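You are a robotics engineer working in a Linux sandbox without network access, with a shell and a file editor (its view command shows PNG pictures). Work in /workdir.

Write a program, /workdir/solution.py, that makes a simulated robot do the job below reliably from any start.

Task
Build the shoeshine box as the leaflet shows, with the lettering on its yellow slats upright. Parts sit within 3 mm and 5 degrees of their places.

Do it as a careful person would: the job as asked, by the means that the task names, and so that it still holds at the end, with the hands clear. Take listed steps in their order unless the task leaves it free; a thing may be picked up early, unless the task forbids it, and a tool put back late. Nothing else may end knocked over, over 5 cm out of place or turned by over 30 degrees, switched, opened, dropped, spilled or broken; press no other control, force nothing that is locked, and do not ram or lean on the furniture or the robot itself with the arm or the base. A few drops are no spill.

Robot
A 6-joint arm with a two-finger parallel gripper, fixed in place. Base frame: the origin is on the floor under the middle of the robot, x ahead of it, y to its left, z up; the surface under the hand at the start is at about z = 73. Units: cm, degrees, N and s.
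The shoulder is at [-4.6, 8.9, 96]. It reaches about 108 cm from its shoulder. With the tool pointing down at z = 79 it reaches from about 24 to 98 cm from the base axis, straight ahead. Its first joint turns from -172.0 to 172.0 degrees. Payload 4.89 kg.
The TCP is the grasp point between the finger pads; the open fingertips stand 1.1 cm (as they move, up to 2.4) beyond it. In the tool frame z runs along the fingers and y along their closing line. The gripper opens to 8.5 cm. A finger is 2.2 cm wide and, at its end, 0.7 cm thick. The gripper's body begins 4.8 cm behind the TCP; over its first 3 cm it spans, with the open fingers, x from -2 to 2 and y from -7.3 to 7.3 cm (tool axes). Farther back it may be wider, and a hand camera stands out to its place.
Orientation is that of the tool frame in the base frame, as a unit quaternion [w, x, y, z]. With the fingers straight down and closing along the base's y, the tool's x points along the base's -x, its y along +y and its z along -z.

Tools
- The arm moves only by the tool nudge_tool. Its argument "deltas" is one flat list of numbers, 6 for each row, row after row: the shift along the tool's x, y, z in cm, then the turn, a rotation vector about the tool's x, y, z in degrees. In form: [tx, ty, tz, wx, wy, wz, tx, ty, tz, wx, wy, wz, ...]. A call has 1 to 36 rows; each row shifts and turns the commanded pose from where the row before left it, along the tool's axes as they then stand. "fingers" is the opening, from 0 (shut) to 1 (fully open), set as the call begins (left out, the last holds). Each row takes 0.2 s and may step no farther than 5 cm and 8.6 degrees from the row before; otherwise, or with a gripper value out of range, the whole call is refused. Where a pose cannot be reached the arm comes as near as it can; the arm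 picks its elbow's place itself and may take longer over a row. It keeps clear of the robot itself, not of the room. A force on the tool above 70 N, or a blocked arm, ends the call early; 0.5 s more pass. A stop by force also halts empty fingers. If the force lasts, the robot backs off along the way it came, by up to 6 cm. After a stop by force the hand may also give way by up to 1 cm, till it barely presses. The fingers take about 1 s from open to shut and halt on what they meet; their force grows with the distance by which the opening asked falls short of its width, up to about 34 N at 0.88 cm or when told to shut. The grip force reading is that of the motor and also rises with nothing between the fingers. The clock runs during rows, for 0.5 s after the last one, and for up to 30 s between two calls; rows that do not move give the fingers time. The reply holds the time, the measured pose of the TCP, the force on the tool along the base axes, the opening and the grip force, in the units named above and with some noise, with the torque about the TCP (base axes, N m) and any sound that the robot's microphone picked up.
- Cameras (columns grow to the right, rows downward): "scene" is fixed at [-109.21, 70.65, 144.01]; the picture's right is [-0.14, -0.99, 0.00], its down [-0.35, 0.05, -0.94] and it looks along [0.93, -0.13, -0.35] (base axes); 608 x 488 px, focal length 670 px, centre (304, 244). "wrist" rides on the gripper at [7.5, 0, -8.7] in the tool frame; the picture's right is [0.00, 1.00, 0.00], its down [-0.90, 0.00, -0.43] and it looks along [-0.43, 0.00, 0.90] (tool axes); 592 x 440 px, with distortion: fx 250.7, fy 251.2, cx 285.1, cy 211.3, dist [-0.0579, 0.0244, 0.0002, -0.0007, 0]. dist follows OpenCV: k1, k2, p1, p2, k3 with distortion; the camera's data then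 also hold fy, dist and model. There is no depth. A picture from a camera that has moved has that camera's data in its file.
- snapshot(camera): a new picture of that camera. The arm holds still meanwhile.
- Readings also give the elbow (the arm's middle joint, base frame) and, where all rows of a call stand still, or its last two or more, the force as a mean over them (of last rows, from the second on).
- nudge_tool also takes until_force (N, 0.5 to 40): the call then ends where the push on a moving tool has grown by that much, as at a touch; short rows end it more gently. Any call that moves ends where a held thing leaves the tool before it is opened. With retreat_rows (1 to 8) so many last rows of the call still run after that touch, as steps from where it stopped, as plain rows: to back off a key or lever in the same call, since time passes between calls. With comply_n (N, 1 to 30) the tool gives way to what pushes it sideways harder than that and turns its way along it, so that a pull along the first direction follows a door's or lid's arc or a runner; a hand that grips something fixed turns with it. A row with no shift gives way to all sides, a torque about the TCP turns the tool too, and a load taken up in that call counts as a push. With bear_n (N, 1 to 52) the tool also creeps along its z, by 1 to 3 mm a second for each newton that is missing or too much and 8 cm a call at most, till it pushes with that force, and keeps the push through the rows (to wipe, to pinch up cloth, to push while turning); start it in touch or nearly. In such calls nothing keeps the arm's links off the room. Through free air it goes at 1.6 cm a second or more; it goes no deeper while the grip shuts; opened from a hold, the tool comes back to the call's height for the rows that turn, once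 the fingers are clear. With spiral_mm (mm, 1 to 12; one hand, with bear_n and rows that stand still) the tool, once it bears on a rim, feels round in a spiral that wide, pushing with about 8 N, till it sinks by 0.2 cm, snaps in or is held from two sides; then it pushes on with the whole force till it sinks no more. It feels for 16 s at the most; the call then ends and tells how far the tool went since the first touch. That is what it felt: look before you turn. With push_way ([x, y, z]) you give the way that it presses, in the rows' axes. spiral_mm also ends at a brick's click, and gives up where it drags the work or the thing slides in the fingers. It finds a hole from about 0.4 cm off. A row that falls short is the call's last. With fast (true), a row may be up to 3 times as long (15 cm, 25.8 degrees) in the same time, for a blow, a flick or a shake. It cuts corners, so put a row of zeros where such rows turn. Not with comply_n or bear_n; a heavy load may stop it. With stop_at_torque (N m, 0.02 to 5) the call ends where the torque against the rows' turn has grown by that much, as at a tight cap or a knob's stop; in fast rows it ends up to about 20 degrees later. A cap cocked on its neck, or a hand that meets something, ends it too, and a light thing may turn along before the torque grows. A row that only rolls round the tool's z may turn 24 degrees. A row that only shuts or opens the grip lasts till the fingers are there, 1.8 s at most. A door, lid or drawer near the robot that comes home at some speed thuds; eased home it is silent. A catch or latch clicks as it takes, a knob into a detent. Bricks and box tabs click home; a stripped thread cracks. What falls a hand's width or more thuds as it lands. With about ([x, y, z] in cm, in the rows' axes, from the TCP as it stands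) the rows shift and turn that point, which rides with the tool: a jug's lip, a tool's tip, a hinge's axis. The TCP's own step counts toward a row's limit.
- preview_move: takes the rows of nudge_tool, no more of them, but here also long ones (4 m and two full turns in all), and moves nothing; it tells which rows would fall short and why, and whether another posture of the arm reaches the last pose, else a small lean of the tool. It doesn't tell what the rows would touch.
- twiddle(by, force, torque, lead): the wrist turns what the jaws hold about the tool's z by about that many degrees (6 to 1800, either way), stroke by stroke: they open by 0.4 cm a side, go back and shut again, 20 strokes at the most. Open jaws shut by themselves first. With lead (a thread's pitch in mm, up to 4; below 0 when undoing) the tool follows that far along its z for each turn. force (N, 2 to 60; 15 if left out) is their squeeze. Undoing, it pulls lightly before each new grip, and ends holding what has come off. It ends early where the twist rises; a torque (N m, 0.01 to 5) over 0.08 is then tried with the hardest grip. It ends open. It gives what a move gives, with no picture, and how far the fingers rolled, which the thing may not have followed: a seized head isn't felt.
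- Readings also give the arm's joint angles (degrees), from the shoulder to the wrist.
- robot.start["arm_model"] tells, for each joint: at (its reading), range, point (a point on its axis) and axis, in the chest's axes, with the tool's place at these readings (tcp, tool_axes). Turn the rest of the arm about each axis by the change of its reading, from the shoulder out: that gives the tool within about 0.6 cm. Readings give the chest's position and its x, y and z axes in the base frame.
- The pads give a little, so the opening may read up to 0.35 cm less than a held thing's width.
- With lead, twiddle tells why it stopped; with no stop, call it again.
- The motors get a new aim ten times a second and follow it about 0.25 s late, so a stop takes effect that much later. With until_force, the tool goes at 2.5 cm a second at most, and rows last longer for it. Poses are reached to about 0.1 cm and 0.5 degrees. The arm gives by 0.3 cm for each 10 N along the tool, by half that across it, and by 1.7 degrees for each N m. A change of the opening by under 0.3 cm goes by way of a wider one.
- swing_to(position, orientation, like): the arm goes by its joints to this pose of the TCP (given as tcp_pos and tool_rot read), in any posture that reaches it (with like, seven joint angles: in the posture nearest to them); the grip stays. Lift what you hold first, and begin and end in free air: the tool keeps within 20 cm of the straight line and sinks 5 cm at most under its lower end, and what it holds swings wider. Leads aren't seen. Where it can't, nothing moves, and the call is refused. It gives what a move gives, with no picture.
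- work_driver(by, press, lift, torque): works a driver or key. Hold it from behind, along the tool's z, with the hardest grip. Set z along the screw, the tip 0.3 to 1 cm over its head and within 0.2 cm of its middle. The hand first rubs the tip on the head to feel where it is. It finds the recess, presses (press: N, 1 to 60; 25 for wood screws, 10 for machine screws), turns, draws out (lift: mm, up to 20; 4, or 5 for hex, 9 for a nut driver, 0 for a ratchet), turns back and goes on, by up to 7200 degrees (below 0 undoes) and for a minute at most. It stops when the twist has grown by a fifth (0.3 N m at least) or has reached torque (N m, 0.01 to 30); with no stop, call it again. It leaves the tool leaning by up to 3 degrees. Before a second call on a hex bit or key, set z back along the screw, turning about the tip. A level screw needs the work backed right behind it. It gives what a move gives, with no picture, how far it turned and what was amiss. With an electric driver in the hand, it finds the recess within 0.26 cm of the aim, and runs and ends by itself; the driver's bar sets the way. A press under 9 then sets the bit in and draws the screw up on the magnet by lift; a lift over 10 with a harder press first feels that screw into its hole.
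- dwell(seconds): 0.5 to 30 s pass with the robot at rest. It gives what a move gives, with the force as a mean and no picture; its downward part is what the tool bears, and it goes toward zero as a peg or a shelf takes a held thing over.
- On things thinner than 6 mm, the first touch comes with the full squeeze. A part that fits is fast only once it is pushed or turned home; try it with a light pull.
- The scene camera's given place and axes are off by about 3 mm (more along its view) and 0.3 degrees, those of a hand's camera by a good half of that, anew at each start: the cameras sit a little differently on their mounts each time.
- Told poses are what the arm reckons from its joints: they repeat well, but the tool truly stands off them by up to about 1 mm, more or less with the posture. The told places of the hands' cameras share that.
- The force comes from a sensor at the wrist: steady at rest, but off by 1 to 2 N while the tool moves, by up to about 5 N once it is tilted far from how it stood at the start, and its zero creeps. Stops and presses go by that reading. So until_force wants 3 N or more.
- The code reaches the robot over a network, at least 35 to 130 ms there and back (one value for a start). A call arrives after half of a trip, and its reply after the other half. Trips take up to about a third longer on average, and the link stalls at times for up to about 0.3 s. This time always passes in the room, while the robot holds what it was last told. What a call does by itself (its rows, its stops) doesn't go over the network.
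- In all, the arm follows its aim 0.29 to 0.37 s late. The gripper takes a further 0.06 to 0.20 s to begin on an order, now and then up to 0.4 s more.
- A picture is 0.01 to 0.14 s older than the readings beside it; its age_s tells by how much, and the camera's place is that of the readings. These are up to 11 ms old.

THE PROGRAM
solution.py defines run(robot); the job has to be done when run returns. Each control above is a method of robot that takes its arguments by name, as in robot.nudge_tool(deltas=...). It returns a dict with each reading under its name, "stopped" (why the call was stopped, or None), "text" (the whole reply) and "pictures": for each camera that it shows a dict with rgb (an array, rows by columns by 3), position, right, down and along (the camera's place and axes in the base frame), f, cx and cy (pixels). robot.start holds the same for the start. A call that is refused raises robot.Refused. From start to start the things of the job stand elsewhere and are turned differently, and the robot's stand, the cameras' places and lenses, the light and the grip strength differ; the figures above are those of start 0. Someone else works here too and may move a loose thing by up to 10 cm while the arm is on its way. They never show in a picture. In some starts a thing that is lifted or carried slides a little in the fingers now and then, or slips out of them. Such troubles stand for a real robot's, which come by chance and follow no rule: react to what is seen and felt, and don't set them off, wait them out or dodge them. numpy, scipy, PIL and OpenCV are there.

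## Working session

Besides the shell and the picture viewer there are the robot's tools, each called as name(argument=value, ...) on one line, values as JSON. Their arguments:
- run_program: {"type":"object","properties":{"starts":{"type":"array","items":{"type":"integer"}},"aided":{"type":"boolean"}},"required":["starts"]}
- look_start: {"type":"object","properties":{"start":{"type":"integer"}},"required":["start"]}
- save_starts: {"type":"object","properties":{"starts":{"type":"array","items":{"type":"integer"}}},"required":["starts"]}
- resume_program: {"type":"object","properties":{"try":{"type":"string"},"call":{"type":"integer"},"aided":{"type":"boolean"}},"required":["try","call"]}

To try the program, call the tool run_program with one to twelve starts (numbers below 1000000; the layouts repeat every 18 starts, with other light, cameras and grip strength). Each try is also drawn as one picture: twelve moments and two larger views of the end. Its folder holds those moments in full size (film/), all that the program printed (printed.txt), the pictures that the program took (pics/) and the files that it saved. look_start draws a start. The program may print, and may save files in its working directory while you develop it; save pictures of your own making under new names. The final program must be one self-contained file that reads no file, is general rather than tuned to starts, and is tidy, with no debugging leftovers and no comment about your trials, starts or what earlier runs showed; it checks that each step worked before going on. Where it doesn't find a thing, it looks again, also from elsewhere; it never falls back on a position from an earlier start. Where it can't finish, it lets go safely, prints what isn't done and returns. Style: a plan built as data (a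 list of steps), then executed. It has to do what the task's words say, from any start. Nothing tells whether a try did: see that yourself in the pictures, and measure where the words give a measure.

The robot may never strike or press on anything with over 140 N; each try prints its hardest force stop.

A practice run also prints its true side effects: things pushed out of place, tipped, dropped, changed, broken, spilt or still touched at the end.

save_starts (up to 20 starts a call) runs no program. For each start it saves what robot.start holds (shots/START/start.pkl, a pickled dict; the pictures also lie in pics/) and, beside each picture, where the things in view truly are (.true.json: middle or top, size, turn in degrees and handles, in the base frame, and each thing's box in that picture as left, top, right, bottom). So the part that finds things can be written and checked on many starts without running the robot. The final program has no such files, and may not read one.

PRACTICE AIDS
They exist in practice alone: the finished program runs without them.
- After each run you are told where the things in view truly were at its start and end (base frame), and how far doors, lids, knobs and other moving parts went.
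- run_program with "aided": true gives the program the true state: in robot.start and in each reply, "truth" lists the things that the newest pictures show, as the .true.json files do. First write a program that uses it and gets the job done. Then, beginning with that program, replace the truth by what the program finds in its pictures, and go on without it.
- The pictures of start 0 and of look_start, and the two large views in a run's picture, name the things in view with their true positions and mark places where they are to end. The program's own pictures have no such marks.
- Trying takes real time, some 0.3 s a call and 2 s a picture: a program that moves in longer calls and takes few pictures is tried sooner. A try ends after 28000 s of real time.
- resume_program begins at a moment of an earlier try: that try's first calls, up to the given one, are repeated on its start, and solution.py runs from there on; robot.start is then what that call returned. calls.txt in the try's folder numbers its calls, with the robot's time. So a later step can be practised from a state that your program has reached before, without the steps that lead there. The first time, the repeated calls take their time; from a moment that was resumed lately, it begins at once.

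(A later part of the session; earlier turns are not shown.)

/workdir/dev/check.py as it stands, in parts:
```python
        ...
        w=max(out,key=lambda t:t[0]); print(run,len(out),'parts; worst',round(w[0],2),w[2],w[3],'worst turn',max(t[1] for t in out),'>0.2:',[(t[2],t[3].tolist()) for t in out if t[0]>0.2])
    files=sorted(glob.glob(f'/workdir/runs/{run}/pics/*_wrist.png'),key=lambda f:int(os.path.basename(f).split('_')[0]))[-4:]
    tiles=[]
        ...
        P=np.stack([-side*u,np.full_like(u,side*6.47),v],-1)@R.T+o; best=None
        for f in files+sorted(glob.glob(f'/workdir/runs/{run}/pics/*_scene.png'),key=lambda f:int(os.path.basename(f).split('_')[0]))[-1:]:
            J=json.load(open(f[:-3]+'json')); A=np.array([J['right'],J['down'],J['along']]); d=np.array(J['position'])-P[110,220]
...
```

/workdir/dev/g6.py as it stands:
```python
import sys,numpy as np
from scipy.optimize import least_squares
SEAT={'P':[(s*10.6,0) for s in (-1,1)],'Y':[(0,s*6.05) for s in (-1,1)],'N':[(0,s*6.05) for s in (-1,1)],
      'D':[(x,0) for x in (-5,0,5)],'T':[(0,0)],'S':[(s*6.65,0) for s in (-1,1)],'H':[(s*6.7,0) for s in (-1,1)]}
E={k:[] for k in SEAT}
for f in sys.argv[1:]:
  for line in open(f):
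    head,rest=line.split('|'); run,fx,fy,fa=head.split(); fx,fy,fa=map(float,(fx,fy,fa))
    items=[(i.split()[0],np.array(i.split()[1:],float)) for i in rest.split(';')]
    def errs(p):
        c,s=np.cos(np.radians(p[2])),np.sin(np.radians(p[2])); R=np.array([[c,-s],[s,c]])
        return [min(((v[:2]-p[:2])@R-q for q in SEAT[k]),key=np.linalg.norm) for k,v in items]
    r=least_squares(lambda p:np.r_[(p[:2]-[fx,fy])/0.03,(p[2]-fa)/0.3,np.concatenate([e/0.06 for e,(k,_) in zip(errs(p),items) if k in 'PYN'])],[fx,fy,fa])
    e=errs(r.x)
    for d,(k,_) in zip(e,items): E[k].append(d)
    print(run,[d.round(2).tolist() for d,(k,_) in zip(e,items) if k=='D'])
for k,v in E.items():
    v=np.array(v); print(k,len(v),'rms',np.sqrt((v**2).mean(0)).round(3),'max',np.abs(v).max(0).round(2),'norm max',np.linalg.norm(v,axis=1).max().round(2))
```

run_program(starts=[166,167,168,169,170,171,172,173,174,175,176,177])

```text
start 166: the program ran to its end; ended at 860 s after 458 calls; force stops 0; side effects: none; picture: runs/034_start166/film.png
truly, at the start (base frame, cm): floor board middle [33.1, 36.0, 73.8], turned 39.0 degrees; end panel middle [42.9, 20.4, 81.4], turned -45.0 degrees; end panel middle [48.2, 15.1, 81.4], turned -45.0 degrees; yellow slat middle [20.4, 46.7, 74.7], turned 49.0 degrees; notched slat middle [8.9, 58.7, 75.2], turned 45.0 degrees; yellow slat middle [12.4, 52.5, 75.2], turned 49.0 degrees; notched slat middle [5.9, 65.8, 74.7], turned 43.0 degrees; divider middle [54.7, 33.9, 77.6], turned -45.0 degrees; divider middle [58.1, 30.5, 77.6], turned -45.0 degrees; divider middle [61.5, 27.2, 77.6], turned -45.0 degrees; top board middle [2.6, 69.8, 75.1], turned 45.0 degrees; sole tread middle [43.3, 52.7, 74.2], turned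 -46.0 degrees; heel tread middle [16.1, 82.9, 74.6], turned 111.0 degrees
truly, at the end (base frame, cm): floor board middle [33.2, 35.9, 73.8], turned 39.0 degrees; end panel middle [25.0, 29.2, 81.3], turned 39.0 degrees; end panel middle [41.5, 42.6, 81.3], turned -141.0 degrees; yellow slat middle [29.5, 40.5, 76.3], turned -141.0 degrees; notched slat middle [29.6, 40.6, 79.8], turned -141.0 degrees; divider middle [29.4, 32.7, 78.7], turned -141.0 degrees; divider middle [37.2, 39.0, 78.7], turned -141.0 degrees; divider middle [33.4, 35.8, 78.7], turned -141.0 degrees; top board middle [33.3, 35.9, 88.8], turned -141.0 degrees; sole tread middle [38.5, 40.1, 89.6], turned 39.0 degrees; heel tread middle [28.2, 31.6, 89.9], turned 39.0 degrees; leaflet middle [59.6, 61.2, 86.3], turned -45.0 degrees
The shoeshine box is built.

start 167: the program ran to its end; ended at 1013 s after 548 calls; force stops 0; side effects: none; picture: runs/034_start167/film.png
truly, at the start (base frame, cm): floor board middle [55.8, 45.3, 73.8], turned 54.0 degrees; end panel middle [60.5, 23.9, 81.4], turned -45.0 degrees; end panel middle [65.8, 18.6, 81.4], turned -45.0 degrees; yellow slat middle [34.2, 49.8, 74.7], turned 31.0 degrees; notched slat middle [26.8, 62.5, 75.2], turned 45.0 degrees; yellow slat middle [30.0, 62.4, 75.2], turned 45.0 degrees; notched slat middle [20.5, 67.2, 74.7], turned 45.0 degrees; divider middle [72.4, 37.5, 77.6], turned -45.0 degrees; divider middle [75.8, 34.1, 77.6], turned -45.0 degrees; divider middle [79.2, 30.7, 77.6], turned -45.0 degrees; top board middle [13.4, 75.2, 73.7], turned -135.0 degrees; sole tread middle [49.7, 70.6, 74.2], turned 142.0 degrees; heel tread middle [33.3, 85.4, 74.5], turned 20.0 degrees
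truly, at the end (base frame, cm): floor board middle [55.8, 45.3, 73.8], turned 54.0 degrees; end panel middle [49.7, 36.7, 81.3], turned 55.0 degrees; end panel middle [62.0, 54.0, 81.3], turned -126.0 degrees; yellow slat middle [60.8, 41.8, 76.3], turned 55.0 degrees; notched slat middle [60.7, 41.8, 79.8], turned 55.0 degrees; yellow slat middle [51.0, 48.9, 76.3], turned 54.0 degrees; notched slat middle [50.8, 48.8, 79.8], turned 55.0 degrees; divider middle [52.8, 41.3, 78.7], turned -125.0 degrees; divider middle [58.6, 49.4, 78.7], turned -125.0 degrees; divider middle [55.7, 45.3, 78.7], turned -125.0 degrees; top board middle [55.8, 45.3, 88.8], turned -126.0 degrees; sole tread middle [59.6, 50.7, 89.6], turned 54.0 degrees; heel tread middle [51.9, 39.8, 89.9], turned 55.0 degrees; leaflet middle [70.6, 71.4, 86.3], turned -46.0 degrees
second yellow slat: the yellow slat slipped out of the fingers
The shoeshine box is built.

start 168: the program ran to its end; ended at 1369 s after 706 calls; force stops 0; side effects: none; picture: runs/034_start168/film.png
truly, at the start (base frame, cm): floor board middle [46.4, 33.0, 73.8], turned -33.0 degrees; end panel middle [60.5, 16.8, 81.4], turned -45.0 degrees; end panel middle [65.8, 11.5, 81.4], turned -45.0 degrees; yellow slat middle [34.5, 45.0, 73.4], turned 47.0 degrees; notched slat middle [25.5, 56.6, 75.2], turned 46.0 degrees; yellow slat middle [31.6, 51.3, 75.2], turned 44.0 degrees; notched slat middle [23.7, 58.7, 75.2], turned 45.0 degrees; divider middle [72.4, 30.4, 77.6], turned -45.0 degrees; divider middle [75.8, 27.0, 77.6], turned -45.0 degrees; divider middle [79.2, 23.6, 77.6], turned -45.0 degrees; top board middle [13.5, 70.7, 74.5], turned 161.0 degrees; sole tread middle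 [40.8, 82.2, 74.2], turned -50.0 degrees; heel tread middle [55.7, 71.6, 74.5], turned -164.0 degrees
truly, at the end (base frame, cm): floor board middle [46.5, 33.1, 73.8], turned -32.0 degrees; end panel middle [55.4, 27.4, 81.4], turned 148.0 degrees; end panel middle [37.5, 38.7, 81.4], turned -32.0 degrees; yellow slat middle [49.7, 38.2, 76.3], turned 147.0 degrees; notched slat middle [49.7, 38.1, 79.8], turned 147.0 degrees; yellow slat middle [43.3, 28.0, 76.3], turned -33.0 degrees; notched slat middle [43.2, 28.0, 79.8], turned 148.0 degrees; divider middle [50.7, 30.4, 78.7], turned -33.0 degrees; divider middle [42.4, 35.9, 78.7], turned -33.0 degrees; divider middle [46.4, 33.1, 78.7], turned -32.0 degrees; top board middle [46.5, 33.0, 88.8], turned 148.0 degrees; sole tread middle [40.9, 36.5, 89.6], turned 147.0 degrees; heel tread middle [52.2, 29.3, 89.9], turned 147.0 degrees; leaflet middle [78.3, 54.7, 86.3], turned -39.0 degrees
first end panel: the notched slat is not where it was
second divider: things have shifted about the divider
heel tread: the heel tread slipped out of the fingers
sole tread: the fingers missed the sole tread
The shoeshine box is built.

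start 169: the program ran to its end; ended at 1028 s after 548 calls; force stops 0; side effects: none; picture: runs/034_start169/film.png
truly, at the start (base frame, cm): floor board middle [29.4, 41.0, 73.8], turned 145.0 degrees; end panel middle [46.4, 23.9, 81.4], turned -45.0 degrees; end panel middle [51.7, 18.6, 81.4], turned -45.0 degrees; yellow slat middle [19.1, 56.2, 75.2], turned 45.0 degrees; notched slat middle [12.7, 62.5, 75.2], turned 45.0 degrees; yellow slat middle [15.9, 59.4, 75.2], turned 45.0 degrees; notched slat middle [5.9, 67.0, 74.2], turned 44.0 degrees; divider middle [58.3, 37.5, 77.6], turned -45.0 degrees; divider middle [61.7, 34.1, 77.6], turned -45.0 degrees; divider middle [65.1, 30.7, 77.6], turned -45.0 degrees; top board middle [6.1, 73.4, 75.1], turned 44.0 degrees; sole tread middle [40.0, 58.6, 74.2], turned -67.0 degrees; heel tread middle [28.8, 88.3, 74.5], turned -42.0 degrees
truly, at the end (base frame, cm): floor board middle [29.4, 41.0, 73.8], turned 145.0 degrees; end panel middle [38.2, 35.0, 81.3], turned 145.0 degrees; end panel middle [20.8, 47.1, 81.3], turned -35.0 degrees; yellow slat middle [32.9, 46.0, 76.3], turned 145.0 degrees; notched slat middle [32.9, 45.9, 79.8], turned 145.0 degrees; yellow slat middle [26.1, 36.1, 76.3], turned 145.0 degrees; notched slat middle [26.1, 36.1, 79.8], turned 145.0 degrees; divider middle [33.6, 38.1, 78.7], turned -35.0 degrees; divider middle [25.3, 44.0, 78.7], turned 145.0 degrees; divider middle [29.5, 41.0, 78.7], turned -35.0 degrees; top board middle [29.6, 41.1, 88.8], turned 145.0 degrees; sole tread middle [24.2, 44.9, 89.6], turned 145.0 degrees; heel tread middle [35.0, 37.2, 89.9], turned 146.0 degrees; leaflet middle [67.1, 63.3, 86.3], turned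 -36.0 degrees
first end panel: the fingers missed the notched slat
third divider: the divider slipped out of the fingers
The shoeshine box is built.

start 170: the program ran to its end; ended at 984 s after 535 calls; force stops 0; side effects: none; picture: runs/034_start170/film.png
truly, at the start (base frame, cm): floor board middle [43.7, 49.0, 73.8], turned 142.0 degrees; end panel middle [49.9, 27.4, 81.4], turned -45.0 degrees; end panel middle [55.2, 22.1, 81.4], turned -45.0 degrees; yellow slat middle [28.6, 58.8, 73.4], turned 57.0 degrees; notched slat middle [15.9, 63.0, 75.2], turned 45.0 degrees; yellow slat middle [19.4, 62.9, 75.2], turned 45.0 degrees; notched slat middle [9.1, 70.0, 74.7], turned 41.0 degrees; divider middle [61.8, 41.0, 77.6], turned -45.0 degrees; divider middle [65.2, 37.6, 77.6], turned -45.0 degrees; divider middle [68.6, 34.2, 77.6], turned -45.0 degrees; top board middle [3.0, 81.3, 73.7], turned 34.0 degrees; sole tread middle [35.0, 74.1, 74.5], turned -45.0 degrees; heel tread middle [40.4, 87.1, 74.5], turned 26.0 degrees
truly, at the end (base frame, cm): floor board middle [43.7, 49.0, 73.8], turned 142.0 degrees; end panel middle [52.1, 42.5, 81.3], turned 142.0 degrees; end panel middle [35.4, 55.5, 81.4], turned -38.0 degrees; yellow slat middle [47.4, 53.8, 76.3], turned 142.0 degrees; notched slat middle [47.4, 53.8, 79.8], turned 142.0 degrees; yellow slat middle [40.0, 44.3, 76.3], turned 142.0 degrees; notched slat middle [40.0, 44.3, 79.8], turned -38.0 degrees; divider middle [47.6, 45.9, 78.7], turned -38.0 degrees; divider middle [39.8, 52.2, 78.7], turned -38.0 degrees; divider middle [43.6, 49.0, 78.7], turned -38.0 degrees; top board middle [43.8, 49.0, 88.8], turned 142.0 degrees; sole tread middle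 [38.6, 53.1, 89.6], turned 142.0 degrees; heel tread middle [49.0, 45.0, 89.9], turned 142.0 degrees; leaflet middle [66.5, 73.0, 86.3], turned -44.0 degrees
second divider: the divider cannot reach its seat as it is held
second divider: things have shifted about the divider
The shoeshine box is built.

start 171: the program ran to its end; ended at 971 s after 510 calls; force stops 0; side effects: none; picture: runs/034_start171/film.png
truly, at the start (base frame, cm): floor board middle [42.1, 45.9, 73.8], turned 113.0 degrees; end panel middle [53.5, 31.0, 81.4], turned -45.0 degrees; end panel middle [58.8, 25.7, 81.4], turned -45.0 degrees; yellow slat middle [31.7, 62.4, 73.4], turned 50.0 degrees; notched slat middle [19.8, 69.6, 75.2], turned 45.0 degrees; yellow slat middle [25.3, 66.2, 75.2], turned 44.0 degrees; notched slat middle [16.6, 72.8, 75.2], turned 45.0 degrees; divider middle [65.3, 44.5, 77.6], turned -45.0 degrees; divider middle [68.7, 41.2, 77.6], turned -45.0 degrees; divider middle [72.1, 37.8, 77.6], turned -45.0 degrees; top board middle [5.0, 79.7, 74.4], turned 80.0 degrees; sole tread middle [38.6, 77.7, 74.5], turned -45.0 degrees; heel tread middle [34.2, 90.9, 74.5], turned -178.0 degrees
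truly, at the end (base frame, cm): floor board middle [42.0, 45.8, 73.8], turned 113.0 degrees; end panel middle [46.2, 36.1, 81.4], turned 113.0 degrees; end panel middle [37.8, 55.6, 81.3], turned -66.0 degrees; yellow slat middle [47.5, 48.2, 76.3], turned 113.0 degrees; notched slat middle [47.5, 48.3, 79.8], turned 113.0 degrees; yellow slat middle [36.5, 43.5, 76.3], turned 113.0 degrees; notched slat middle [36.5, 43.5, 79.8], turned 113.0 degrees; divider middle [43.9, 41.3, 78.7], turned -66.0 degrees; divider middle [40.0, 50.4, 78.7], turned -66.0 degrees; divider middle [42.0, 46.0, 78.7], turned -66.0 degrees; top board middle [42.0, 45.8, 88.8], turned 113.0 degrees; sole tread middle [39.5, 51.9, 89.6], turned 113.0 degrees; heel tread middle [44.6, 39.7, 89.9], turned 113.0 degrees; leaflet middle [65.8, 78.2, 86.3], turned -54.0 degrees
The shoeshine box is built.

start 172: the program ran to its end; ended at 875 s after 467 calls; force stops 0; side effects: none; picture: runs/034_start172/film.png
truly, at the start (base frame, cm): floor board middle [45.0, 37.6, 73.8], turned -140.0 degrees; end panel middle [53.5, 16.8, 81.4], turned -45.0 degrees; end panel middle [58.8, 11.5, 81.4], turned -45.0 degrees; yellow slat middle [33.2, 46.6, 74.7], turned 38.0 degrees; notched slat middle [19.8, 55.5, 75.2], turned 45.0 degrees; yellow slat middle [22.9, 52.3, 75.2], turned 45.0 degrees; notched slat middle [16.6, 58.7, 75.2], turned 45.0 degrees; divider middle [65.3, 30.4, 77.6], turned -45.0 degrees; divider middle [68.7, 27.0, 77.6], turned -45.0 degrees; divider middle [72.1, 23.6, 77.6], turned -45.0 degrees; top board middle [13.2, 66.3, 75.1], turned 45.0 degrees; sole tread middle [38.6, 63.5, 74.5], turned -45.0 degrees; heel tread middle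 [37.6, 84.6, 74.5], turned -148.0 degrees; leaflet middle [71.0, 56.4, 86.3], turned -42.0 degrees
truly, at the end (base frame, cm): floor board middle [45.0, 37.6, 73.8], turned -140.0 degrees; end panel middle [36.9, 30.7, 81.4], turned 40.0 degrees; end panel middle [53.1, 44.5, 81.4], turned -139.0 degrees; yellow slat middle [48.9, 33.1, 76.3], turned -139.0 degrees; notched slat middle [48.8, 33.0, 79.8], turned 40.0 degrees; yellow slat middle [41.0, 42.2, 76.3], turned 40.0 degrees; notched slat middle [41.0, 42.2, 79.8], turned -140.0 degrees; divider middle [41.1, 34.3, 78.7], turned -140.0 degrees; divider middle [48.7, 40.8, 78.7], turned -140.0 degrees; divider middle [44.9, 37.6, 78.7], turned -140.0 degrees; top board middle [45.0, 37.6, 88.8], turned 41.0 degrees; sole tread middle [49.9, 41.9, 89.6], turned 40.0 degrees; heel tread middle [39.8, 33.2, 89.9], turned 41.0 degrees; leaflet middle [71.0, 56.4, 86.3], turned -42.0 degrees
The shoeshine box is built.

start 173: the program ran to its end; ended at 856 s after 455 calls; force stops 0; side effects: none; picture: runs/034_start173/film.png
truly, at the start (base frame, cm): floor board middle [45.7, 32.4, 73.8], turned -147.0 degrees; end panel middle [57.0, 13.3, 81.4], turned -45.0 degrees; end panel middle [62.3, 8.0, 81.4], turned -45.0 degrees; yellow slat middle [32.4, 42.1, 74.7], turned 41.0 degrees; notched slat middle [23.3, 51.9, 75.2], turned 45.0 degrees; yellow slat middle [29.0, 48.8, 75.2], turned 45.0 degrees; notched slat middle [20.1, 55.1, 75.2], turned 45.0 degrees; divider middle [68.9, 26.9, 77.6], turned -45.0 degrees; divider middle [72.3, 23.5, 77.6], turned -45.0 degrees; divider middle [75.7, 20.1, 77.6], turned -45.0 degrees; top board middle [16.8, 62.7, 75.1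], turned 45.0 degrees; sole tread middle [42.1, 60.0, 74.5], turned -45.0 degrees; heel tread middle [15.6, 77.8, 74.5], turned 77.0 degrees
truly, at the end (base frame, cm): floor board middle [45.7, 32.4, 73.8], turned -147.0 degrees; end panel middle [36.8, 26.6, 81.4], turned 33.0 degrees; end panel middle [54.6, 38.2, 81.3], turned -147.0 degrees; notched slat middle [49.1, 27.3, 79.8], turned 33.0 degrees; yellow slat middle [42.5, 37.5, 76.3], turned 33.0 degrees; notched slat middle [42.5, 37.5, 79.8], turned -147.0 degrees; divider middle [41.6, 29.6, 78.7], turned -147.0 degrees; divider middle [50.0, 35.1, 78.7], turned -147.0 degrees; divider middle [45.8, 32.5, 78.7], turned -147.0 degrees; top board middle [45.7, 32.4, 88.8], turned 33.0 degrees; sole tread middle [51.2, 36.0, 89.6], turned 33.0 degrees; heel tread middle [40.1, 28.8, 89.9], turned 33.0 degrees; leaflet middle [76.0, 54.2, 86.3], turned -47.0 degrees
there is no clear way
there is no clear way
The shoeshine box is built.

start 174: the program ran to its end; ended at 959 s after 532 calls; force stops 0; side effects: none; picture: runs/034_start174/film.png
truly, at the start (base frame, cm): floor board middle [43.7, 40.2, 73.8], turned 55.0 degrees; end panel middle [46.4, 23.9, 81.4], turned -45.0 degrees; end panel middle [51.7, 18.6, 81.4], turned -45.0 degrees; yellow slat middle [32.6, 55.8, 74.7], turned 70.0 degrees; notched slat middle [14.5, 61.5, 75.2], turned 45.0 degrees; yellow slat middle [18.3, 58.8, 75.2], turned 49.0 degrees; notched slat middle [5.4, 66.5, 73.4], turned 45.0 degrees; divider middle [58.3, 37.5, 77.6], turned -45.0 degrees; divider middle [61.7, 34.1, 77.6], turned -45.0 degrees; divider middle [65.1, 30.7, 77.6], turned -45.0 degrees; top board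 middle [-2.7, 77.9, 73.7], turned -91.0 degrees; sole tread middle [28.4, 80.1, 74.2], turned -48.0 degrees; heel tread middle [35.1, 90.1, 74.5], turned 73.0 degrees
truly, at the end (base frame, cm): floor board middle [43.7, 40.2, 73.8], turned 55.0 degrees; end panel middle [37.6, 31.5, 81.4], turned 55.0 degrees; end panel middle [49.8, 49.0, 81.3], turned -125.0 degrees; yellow slat middle [48.7, 36.9, 76.3], turned 55.0 degrees; notched slat middle [48.7, 36.8, 79.8], turned -125.0 degrees; divider middle [40.9, 36.2, 78.7], turned -125.0 degrees; divider middle [46.6, 44.4, 78.7], turned -125.0 degrees; divider middle [43.7, 40.2, 78.7], turned -125.0 degrees; top board middle [43.7, 40.3, 88.8], turned -125.0 degrees; sole tread middle [47.5, 45.7, 89.6], turned 55.0 degrees; heel tread middle [39.9, 34.8, 89.9], turned 56.0 degrees; leaflet middle [63.9, 64.5, 86.3], turned -56.0 degrees
The shoeshine box is built.

start 175: the program ran to its end; ended at 840 s after 485 calls; force stops 0; side effects: none; picture: runs/034_start175/film.png
truly, at the start (base frame, cm): floor board middle [43.4, 48.3, 73.8], turned -28.0 degrees; end panel middle [46.4, 23.9, 81.4], turned -45.0 degrees; end panel middle [51.7, 18.6, 81.4], turned -45.0 degrees; yellow slat middle [21.6, 53.3, 74.7], turned 54.0 degrees; notched slat middle [12.4, 59.9, 75.2], turned 45.0 degrees; yellow slat middle [17.9, 58.9, 75.3], turned 46.0 degrees; notched slat middle [9.5, 65.7, 75.2], turned 45.0 degrees; divider middle [58.3, 37.5, 77.6], turned -45.0 degrees; divider middle [61.7, 34.1, 77.6], turned -45.0 degrees; divider middle [65.1, 30.7, 77.6], turned -45.0 degrees; top board middle [5.5, 78.8, 74.9], turned -172.0 degrees; sole tread middle [31.5, 70.6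, 74.5], turned -45.0 degrees; heel tread middle [37.8, 83.8, 74.5], turned 87.0 degrees
truly, at the end (base frame, cm): floor board middle [43.4, 48.3, 73.8], turned -28.0 degrees; end panel middle [52.9, 43.3, 81.4], turned 152.0 degrees; end panel middle [34.1, 53.3, 81.3], turned -28.0 degrees; yellow slat middle [46.4, 53.6, 76.3], turned -28.0 degrees; notched slat middle [46.4, 53.6, 79.8], turned 152.0 degrees; yellow slat middle [40.7, 42.9, 76.3], turned 152.0 degrees; notched slat middle [40.7, 42.9, 79.8], turned 152.0 degrees; divider middle [48.0, 45.9, 78.7], turned -28.0 degrees; divider middle [39.1, 50.5, 78.7], turned -28.0 degrees; divider middle [43.5, 48.1, 78.7], turned -28.0 degrees; top board middle [43.5, 48.3, 88.8], turned -28.0 degrees; sole tread middle [37.7, 51.4, 89.6], turned 152.0 degrees; heel tread middle [49.4, 45.2, 89.9], turned 152.0 degrees; leaflet middle [67.5, 61.0, 86.3], turned -37.0 degrees
The shoeshine box is built.

start 176: the program ran to its end; ended at 840 s after 458 calls; force stops 0; side effects: none; picture: runs/034_start176/film.png
truly, at the start (base frame, cm): floor board middle [43.8, 42.2, 73.8], turned -152.0 degrees; end panel middle [46.4, 23.9, 81.4], turned -45.0 degrees; end panel middle [51.7, 18.6, 81.4], turned -45.0 degrees; yellow slat middle [30.6, 54.9, 74.7], turned 61.0 degrees; notched slat middle [12.7, 62.5, 75.2], turned 45.0 degrees; yellow slat middle [15.9, 59.4, 75.2], turned 45.0 degrees; notched slat middle [9.5, 65.7, 75.2], turned 45.0 degrees; divider middle [58.3, 37.5, 77.6], turned -45.0 degrees; divider middle [61.7, 34.1, 77.6], turned -45.0 degrees; divider middle [65.1, 30.7, 77.6], turned -45.0 degrees; top board middle [5.4, 79.9, 74.4], turned 47.0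 degrees; sole tread middle [31.5, 70.6, 74.5], turned -45.0 degrees; heel tread middle [25.9, 84.2, 74.5], turned -11.0 degrees
truly, at the end (base frame, cm): floor board middle [43.8, 42.2, 73.8], turned -152.0 degrees; end panel middle [34.4, 37.3, 81.3], turned 28.0 degrees; end panel middle [53.2, 47.1, 81.4], turned -152.0 degrees; yellow slat middle [46.6, 36.9, 76.3], turned -152.0 degrees; notched slat middle [46.6, 36.9, 79.8], turned -153.0 degrees; yellow slat middle [41.1, 47.6, 76.3], turned 28.0 degrees; notched slat middle [41.1, 47.6, 79.8], turned 27.0 degrees; divider middle [39.5, 39.9, 78.7], turned -153.0 degrees; divider middle [48.3, 44.6, 78.7], turned -153.0 degrees; divider middle [43.9, 42.2, 78.7], turned -153.0 degrees; top board middle [43.8, 42.2, 88.8], turned -152.0 degrees; sole tread middle [49.7, 45.3, 89.6], turned 27.0 degrees; heel tread middle [37.9, 39.2, 89.9], turned 28.0 degrees; leaflet middle [58.7, 69.6, 86.3], turned -44.0 degrees
The shoeshine box is built.

start 177: the program ran to its end; ended at 1001 s after 519 calls; force stops 0; side effects: none; picture: runs/034_start177/film.png
truly, at the start (base frame, cm): floor board middle [40.2, 54.9, 73.8], turned -38.0 degrees; end panel middle [49.9, 34.5, 81.4], turned -45.0 degrees; end panel middle [55.2, 29.2, 81.4], turned -45.0 degrees; yellow slat middle [22.6, 66.8, 75.2], turned 45.0 degrees; notched slat middle [16.2, 73.2, 75.2], turned 45.0 degrees; yellow slat middle [19.6, 70.1, 75.2], turned 45.0 degrees; notched slat middle [10.3, 78.3, 73.6], turned 45.0 degrees; divider middle [61.8, 48.1, 77.6], turned -45.0 degrees; divider middle [65.2, 44.7, 77.6], turned -45.0 degrees; divider middle [68.6, 41.3, 77.6], turned -45.0 degrees;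 top board middle [15.9, 93.1, 74.7], turned -147.0 degrees; sole tread middle [35.0, 81.2, 74.5], turned -45.0 degrees; heel tread middle [38.5, 91.0, 74.5], turned 18.0 degrees
truly, at the end (base frame, cm): floor board middle [40.3, 55.0, 73.8], turned -37.0 degrees; end panel middle [48.7, 48.6, 81.4], turned 143.0 degrees; end panel middle [31.9, 61.5, 81.3], turned -37.0 degrees; yellow slat middle [43.9, 59.9, 76.3], turned 143.0 degrees; notched slat middle [36.6, 50.3, 79.8], turned -37.0 degrees; notched slat middle [43.9, 59.9, 79.8], turned -37.0 degrees; divider middle [44.2, 52.2, 78.7], turned -37.0 degrees; divider middle [36.2, 58.2, 78.7], turned 143.0 degrees; divider middle [40.2, 55.1, 78.7], turned 143.0 degrees; top board middle [40.4, 55.1, 88.8], turned -37.0 degrees; sole tread middle [35.1, 59.1, 89.6], turned 143.0 degrees; heel tread middle [45.7, 51.1, 89.9], turned 143.0 degrees; leaflet middle [71.8, 70.9, 86.3], turned -57.0 degrees
The shoeshine box is built.
```

```bash
cd /workdir && cat > dev/end034.txt <<'E'
034_start166 33.2 35.9 39|P 25.0 29.2 81.3 39;P 41.5 42.6 81.3 -141;Y 29.5 40.5 76.3 -141;N 29.6 40.6 79.8 -141;D 29.4 32.7 78.7 -141;D 37.2 39.0 78.7 -141;D 33.4 35.8 78.7 -141;T 33.3 35.9 88.8 -141;S 38.5 40.1 89.6 39;H 28.2 31.6 89.9 39
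034_start167 55.8 45.3 54|P 49.7 36.7 81.3 55;P 62.0 54.0 81.3 -126;Y 60.8 41.8 76.3 55;N 60.7 41.8 79.8 55;Y 51.0 48.9 76.3 54;N 50.8 48.8 79.8 55;D 52.8 41.3 78.7 -125;D 58.6 49.4 78.7 -125;D 55.7 45.3 78.7 -125;T 55.8 45.3 88.8 -126;S 59.6 50.7 89.6 54;H 51.9 39.8 89.9 55
034_start168 46.5 33.1 -32|P 55.4 27.4 81.4 148;P 37.5 38.7 81.4 -32;Y 49.7 38.2 76.3 147;N 49.7 38.1 79.8 147;Y 43.3 28.0 76.3 -33;N 43.2 28.0 79.8 148;D 50.7 30.4 78.7 -33;D 42.4 35.9 78.7 -33;D 46.4 33.1 78.7 -32;T 46.5 33.0 88.8 148;S 40.9 36.5 89.6 147;H 52.2 29.3 89.9 147
034_start169 29.4 41.0 145|P 38.2 35.0 81.3 145;P 20.8 47.1 81.3 -35;Y 32.9 46.0 76.3 145;N 32.9 45.9 79.8 145;Y 26.1 36.1 76.3 145;N 26.1 36.1 79.8 145;D 33.6 38.1 78.7 -35;D 25.3 44.0 78.7 145;D 29.5 41.0 78.7 -35;T 29.6 41.1 88.8 145;S 24.2 44.9 89.6 145;H 35.0 37.2 89.9 146
034_start170 43.7 49.0 142|P 52.1 42.5 81.3 142;P 35.4 55.5 81.4 -38;Y 47.4 53.8 76.3 142;N 47.4 53.8 79.8 142;Y 40.0 44.3 76.3 142;N 40.0 44.3 79.8 -38;D 47.6 45.9 78.7 -38;D 39.8 52.2 78.7 -38;D 43.6 49.0 78.7 -38;T 43.8 49.0 88.8 142;S 38.6 53.1 89.6 142;H 49.0 45.0 89.9 142
034_start171 42.0 45.8 113|P 46.2 36.1 81.4 113;P 37.8 55.6 81.3 -66;Y 47.5 48.2 76.3 113;N 47.5 48.3 79.8 113;Y 36.5 43.5 76.3 113;N 36.5 43.5 79.8 113;D 43.9 41.3 78.7 -66;D 40.0 50.4 78.7 -66;D 42.0 46.0 78.7 -66;T 42.0 45.8 88.8 113;S 39.5 51.9 89.6 113;H 44.6 39.7 89.9 113
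034_start172 45.0 37.6 -140|P 36.9 30.7 81.4 40;P 53.1 44.5 81.4 -139;Y 48.9 33.1 76.3 -139;N 48.8 33.0 79.8 40;Y 41.0 42.2 76.3 40;N 41.0 42.2 79.8 -140;D 41.1 34.3 78.7 -140;D 48.7 40.8 78.7 -140;D 44.9 37.6 78.7 -140;T 45.0 37.6 88.8 41;S 49.9 41.9 89.6 40;H 39.8 33.2 89.9 41
034_start173 45.7 32.4 -147|P 36.8 26.6 81.4 33;P 54.6 38.2 81.3 -147;N 49.1 27.3 79.8 33;Y 42.5 37.5 76.3 33;N 42.5 37.5 79.8 -147;D 41.6 29.6 78.7 -147;D 50.0 35.1 78.7 -147;D 45.8 32.5 78.7 -147;T 45.7 32.4 88.8 33;S 51.2 36.0 89.6 33;H 40.1 28.8 89.9 33
034_start174 43.7 40.2 55|P 37.6 31.5 81.4 55;P 49.8 49.0 81.3 -125;Y 48.7 36.9 76.3 55;N 48.7 36.8 79.8 -125;D 40.9 36.2 78.7 -125;D 46.6 44.4 78.7 -125;D 43.7 40.2 78.7 -125;T 43.7 40.3 88.8 -125;S 47.5 45.7 89.6 55;H 39.9 34.8 89.9 56
034_start175 43.4 48.3 -28|P 52.9 43.3 81.4 152;P 34.1 53.3 81.3 -28;Y 46.4 53.6 76.3 -28;N 46.4 53.6 79.8 152;Y 40.7 42.9 76.3 152;N 40.7 42.9 79.8 152;D 48.0 45.9 78.7 -28;D 39.1 50.5 78.7 -28;D 43.5 48.1 78.7 -28;T 43.5 48.3 88.8 -28;S 37.7 51.4 89.6 152;H 49.4 45.2 89.9 152
034_start176 43.8 42.2 -152|P 34.4 37.3 81.3 28;P 53.2 47.1 81.4 -152;Y 46.6 36.9 76.3 -152;N 46.6 36.9 79.8 -153;Y 41.1 47.6 76.3 28;N 41.1 47.6 79.8 27;D 39.5 39.9 78.7 -153;D 48.3 44.6 78.7 -153;D 43.9 42.2 78.7 -153;T 43.8 42.2 88.8 -152;S 49.7 45.3 89.6 27;H 37.9 39.2 89.9 28
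034_start177 40.3 55.0 -37|P 48.7 48.6 81.4 143;P 31.9 61.5 81.3 -37;Y 43.9 59.9 76.3 143;N 36.6 50.3 79.8 -37;N 43.9 59.9 79.8 -37;D 44.2 52.2 78.7 -37;D 36.2 58.2 78.7 143;D 40.2 55.1 78.7 143;T 40.4 55.1 88.8 -37;S 35.1 59.1 89.6 143;H 45.7 51.1 89.9 143
E
python3 dev/check.py dev/end034.txt | cut -c1-90; python3 dev/g6.py dev/end034.txt | tail -7; ls runs/034_start173/pics | grep png | sed 's/_wrist.png/w/; s/_scene.png/s/' | tail -12 | tr '\n' ' '; sed -n '/    def route/,/^[a-z#]/p' src/f_room.py
```

```text
034_start166 10 parts; worst 0.22 D [ 0.09 -0.2   0.  ] worst turn 0.0 >0.2: [('N', [0.16,
034_start167 12 parts; worst 0.15 D [-0.04  0.14  0.  ] worst turn 1.0 >0.2: []
034_start168 12 parts; worst 0.25 H [ 0.15 -0.2   0.  ] worst turn 1.0 >0.2: [('D', [0.04,
034_start169 12 parts; worst 0.26 S [-0.15 -0.21  0.  ] worst turn 1.0 >0.2: [('T', [-0.11
034_start170 12 parts; worst 0.14 S [-0.11 -0.09  0.  ] worst turn 0.0 >0.2: []
034_start171 12 parts; worst 0.2 D [ 0.18 -0.08  0.  ] worst turn 1.0 >0.2: [('D', [0.18, 
034_start172 12 parts; worst 0.2 S [ 0.13 -0.14  0.  ] worst turn 1.0 >0.2: []
034_start173 11 parts; worst 0.14 D [-0.14 -0.03  0.  ] worst turn 0.0 >0.2: []
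034_start174 10 parts; worst 0.18 Y [ 0.16  0.06 -0.05] worst turn 1.0 >0.2: []
034_start175 12 parts; worst 0.22 D [ 0.18 -0.13  0.  ] worst turn 0.0 >0.2: [('D', [0.18,
034_start176 12 parts; worst 0.16 Y [-0.15  0.01 -0.05] worst turn 1.0 >0.2: []
034_start177 11 parts; worst 0.23 D [-0.2   0.11  0.  ] worst turn 0.0 >0.2: [('D', [-0.2,
P 24 rms [0.038 0.031] max [0.07 0.06] norm max 0.07
Y 20 rms [0.056 0.05 ] max [0.11 0.1 ] norm max 0.12
N 22 rms [0.062 0.051] max [0.12 0.09] norm max 0.15
D 36 rms [0.081 0.078] max [0.16 0.21] norm max 0.21
T 12 rms [0.048 0.06 ] max [0.08 0.15] norm max 0.16
S 12 rms [0.089 0.08 ] max [0.12 0.18] norm max 0.22
H 12 rms [0.069 0.085] max [0.15 0.16] norm max 0.21
451w 452s 457w 460w 466w 467s 471w 472s 479w 480s 482w 483s     def route(self, A, B, widths, held=None, hold=None):
        """A clear path up from A and round the robot's base, and its last part down to B; each has its opening."""
        arm, (first, last) = self.arm, widths
        distance, angle = gap(A, B)
        if distance < 12 and angle < 30 and all(
                self.passable([A] + arm.line(A, B, 1.5), width, 0.8, held, hold, height=2.5) for width in widths):
            return [], arm.line(A, B)
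        movers = [Thing(hand_shape(first), A)] + ([Thing(held.shape, A @ hold)] if held else [])
        beside = [thing for thing in self.things if any(separation(mover, thing, 0.3) < 0.3 for mover in movers)]
        top = max(A[2, 3], B[2, 3])
        for inward, level in itertools.product((None, 55), top + np.arange(0, max(9, 121 - top), 3.0)):
            a, b = self.over(A, level), self.over(B, level)
            stops = [a, b]
            if inward:
                stops[1:1] = [arm.from_polar(np.r_[p[0], inward, p[2:]]) for p in map(arm.polar, stops)]
            across = [a] + [T for here, there in zip(stops, stops[1:]) for T in arm.arc(here, there)]
            up, down = arm.line(A, a), [b] + arm.line(b, B)
            if (self.passable(across, first, 2.2, held, hold, height=5.0)
                    and self.passable(up, first, 0.1, held, hold, beside)
                    and self.passable(down, last, 0.1, held, hold)):
                return up + across, down
        raise Trouble("there is no clear way")
/workdir/dev/check.py:31: RuntimeWarning: divide by zero encountered in scalar divide
  im=np.uint8(np.clip(best[1]*(200/np.percentile(best[1],97)),0,255)); tiles.append(im)
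/workdir/dev/check.py:31: RuntimeWarning: invalid value encountered in multiply
  im=np.uint8(np.clip(best[1]*(200/np.percentile(best[1],97)),0,255)); tiles.append(im)
/workdir/dev/check.py:31: RuntimeWarning: invalid value encountered in cast
  im=np.uint8(np.clip(best[1]*(200/np.percentile(best[1],97)),0,255)); tiles.append(im)
```

View /workdir/runs/034_start173/film.png

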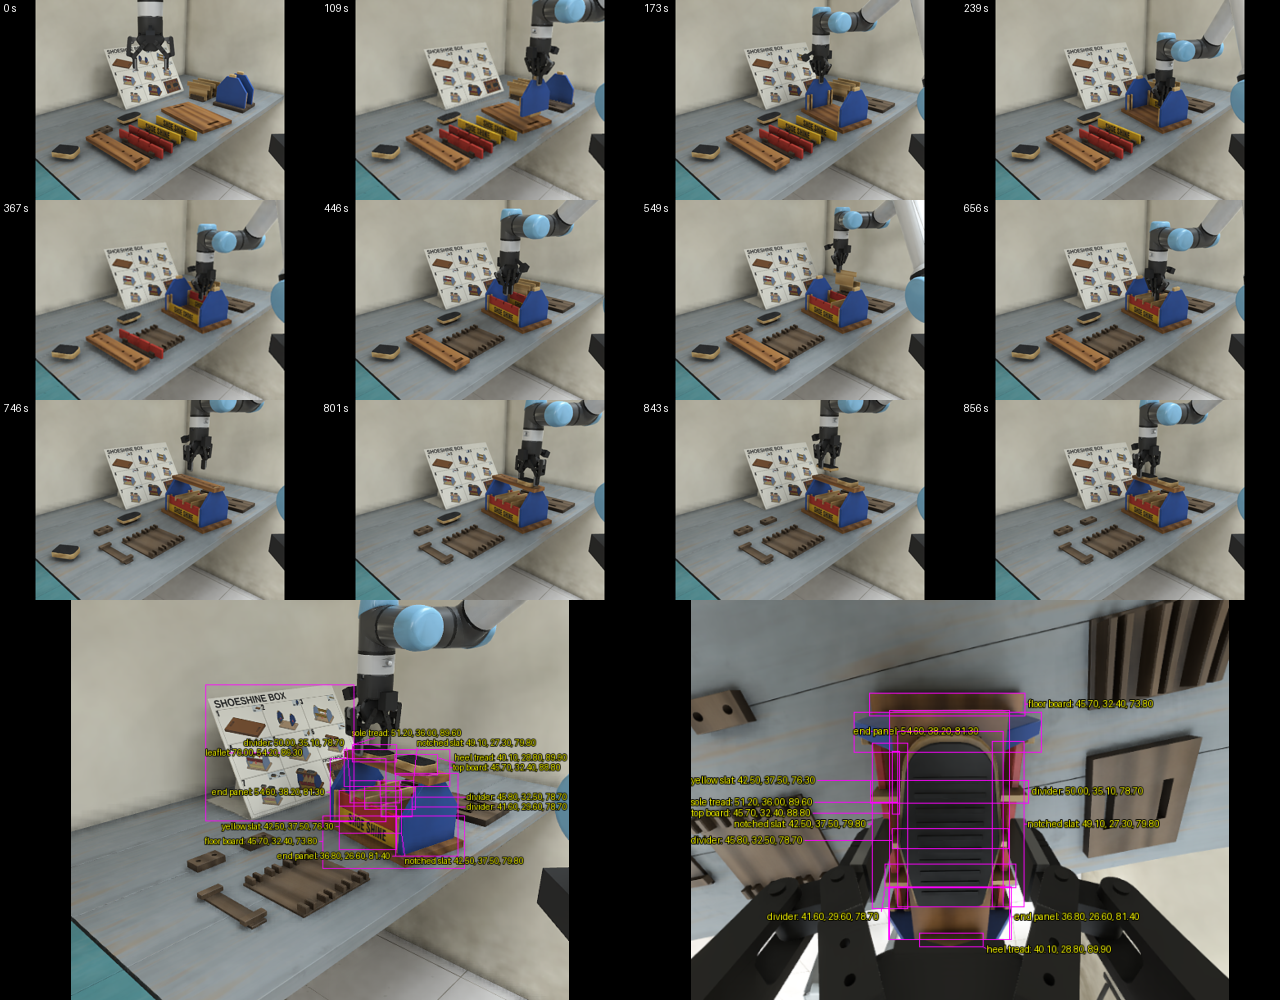

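```bash
cd /workdir; md5sum solution.py; ls runs/034_start173; tail -20 runs/034_start173/printed.txt; tail -8 runs/034_start173/calls.txt | cut -c1-400; grep -n "def route" -A75 src/*.py | cut -d- -f2- | head -130
```

```text
3ab60b9b1964bdf28c65e13b6f64bfa6  solution.py
calls.txt
film
film.png
pics
printed.txt
solution.py
there is no clear way
there is no clear way
The shoeshine box is built.
448 850.4 s nudge_tool
449 852.4 s nudge_tool
450 853.5 s nudge_tool
451 853.6 s snapshot
452 853.8 s snapshot
453 855.6 s nudge_tool
454 855.7 s snapshot
455 855.8 s snapshot
src/f_room.py:250:    def route(self, A, B, widths, held=None, hold=None):
251-        """A clear path up from A and round the robot's base, and its last part down to B; each has its opening."""
252-        arm, (first, last) = self.arm, widths
253-        distance, angle = gap(A, B)
254-        if distance < 12 and angle < 30 and all(
255-                self.passable([A] + arm.line(A, B, 1.5), width, 0.8, held, hold, height=2.5) for width in widths):
256-            return [], arm.line(A, B)
257-        movers = [Thing(hand_shape(first), A)] + ([Thing(held.shape, A @ hold)] if held else [])
258-        beside = [thing for thing in self.things if any(separation(mover, thing, 0.3) < 0.3 for mover in movers)]
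259-        top = max(A[2, 3], B[2, 3])
260-        for inward, level in itertools.product((None, 55), top + np.arange(0, max(9, 121 - top), 3.0)):
261-            a, b = self.over(A, level), self.over(B, level)
262-            stops = [a, b]
263-            if inward:
264-                stops[1:1] = [arm.from_polar(np.r_[p[0], inward, p[2:]]) for p in map(arm.polar, stops)]
265-            across = [a] + [T for here, there in zip(stops, stops[1:]) for T in arm.arc(here, there)]
266-            up, down = arm.line(A, a), [b] + arm.line(b, B)
267-            if (self.passable(across, first, 2.2, held, hold, height=5.0)
268-                    and self.passable(up, first, 0.1, held, hold, beside)
269-                    and self.passable(down, last, 0.1, held, hold)):
270-                return up + across, down
271-        raise Trouble("there is no clear way")
```

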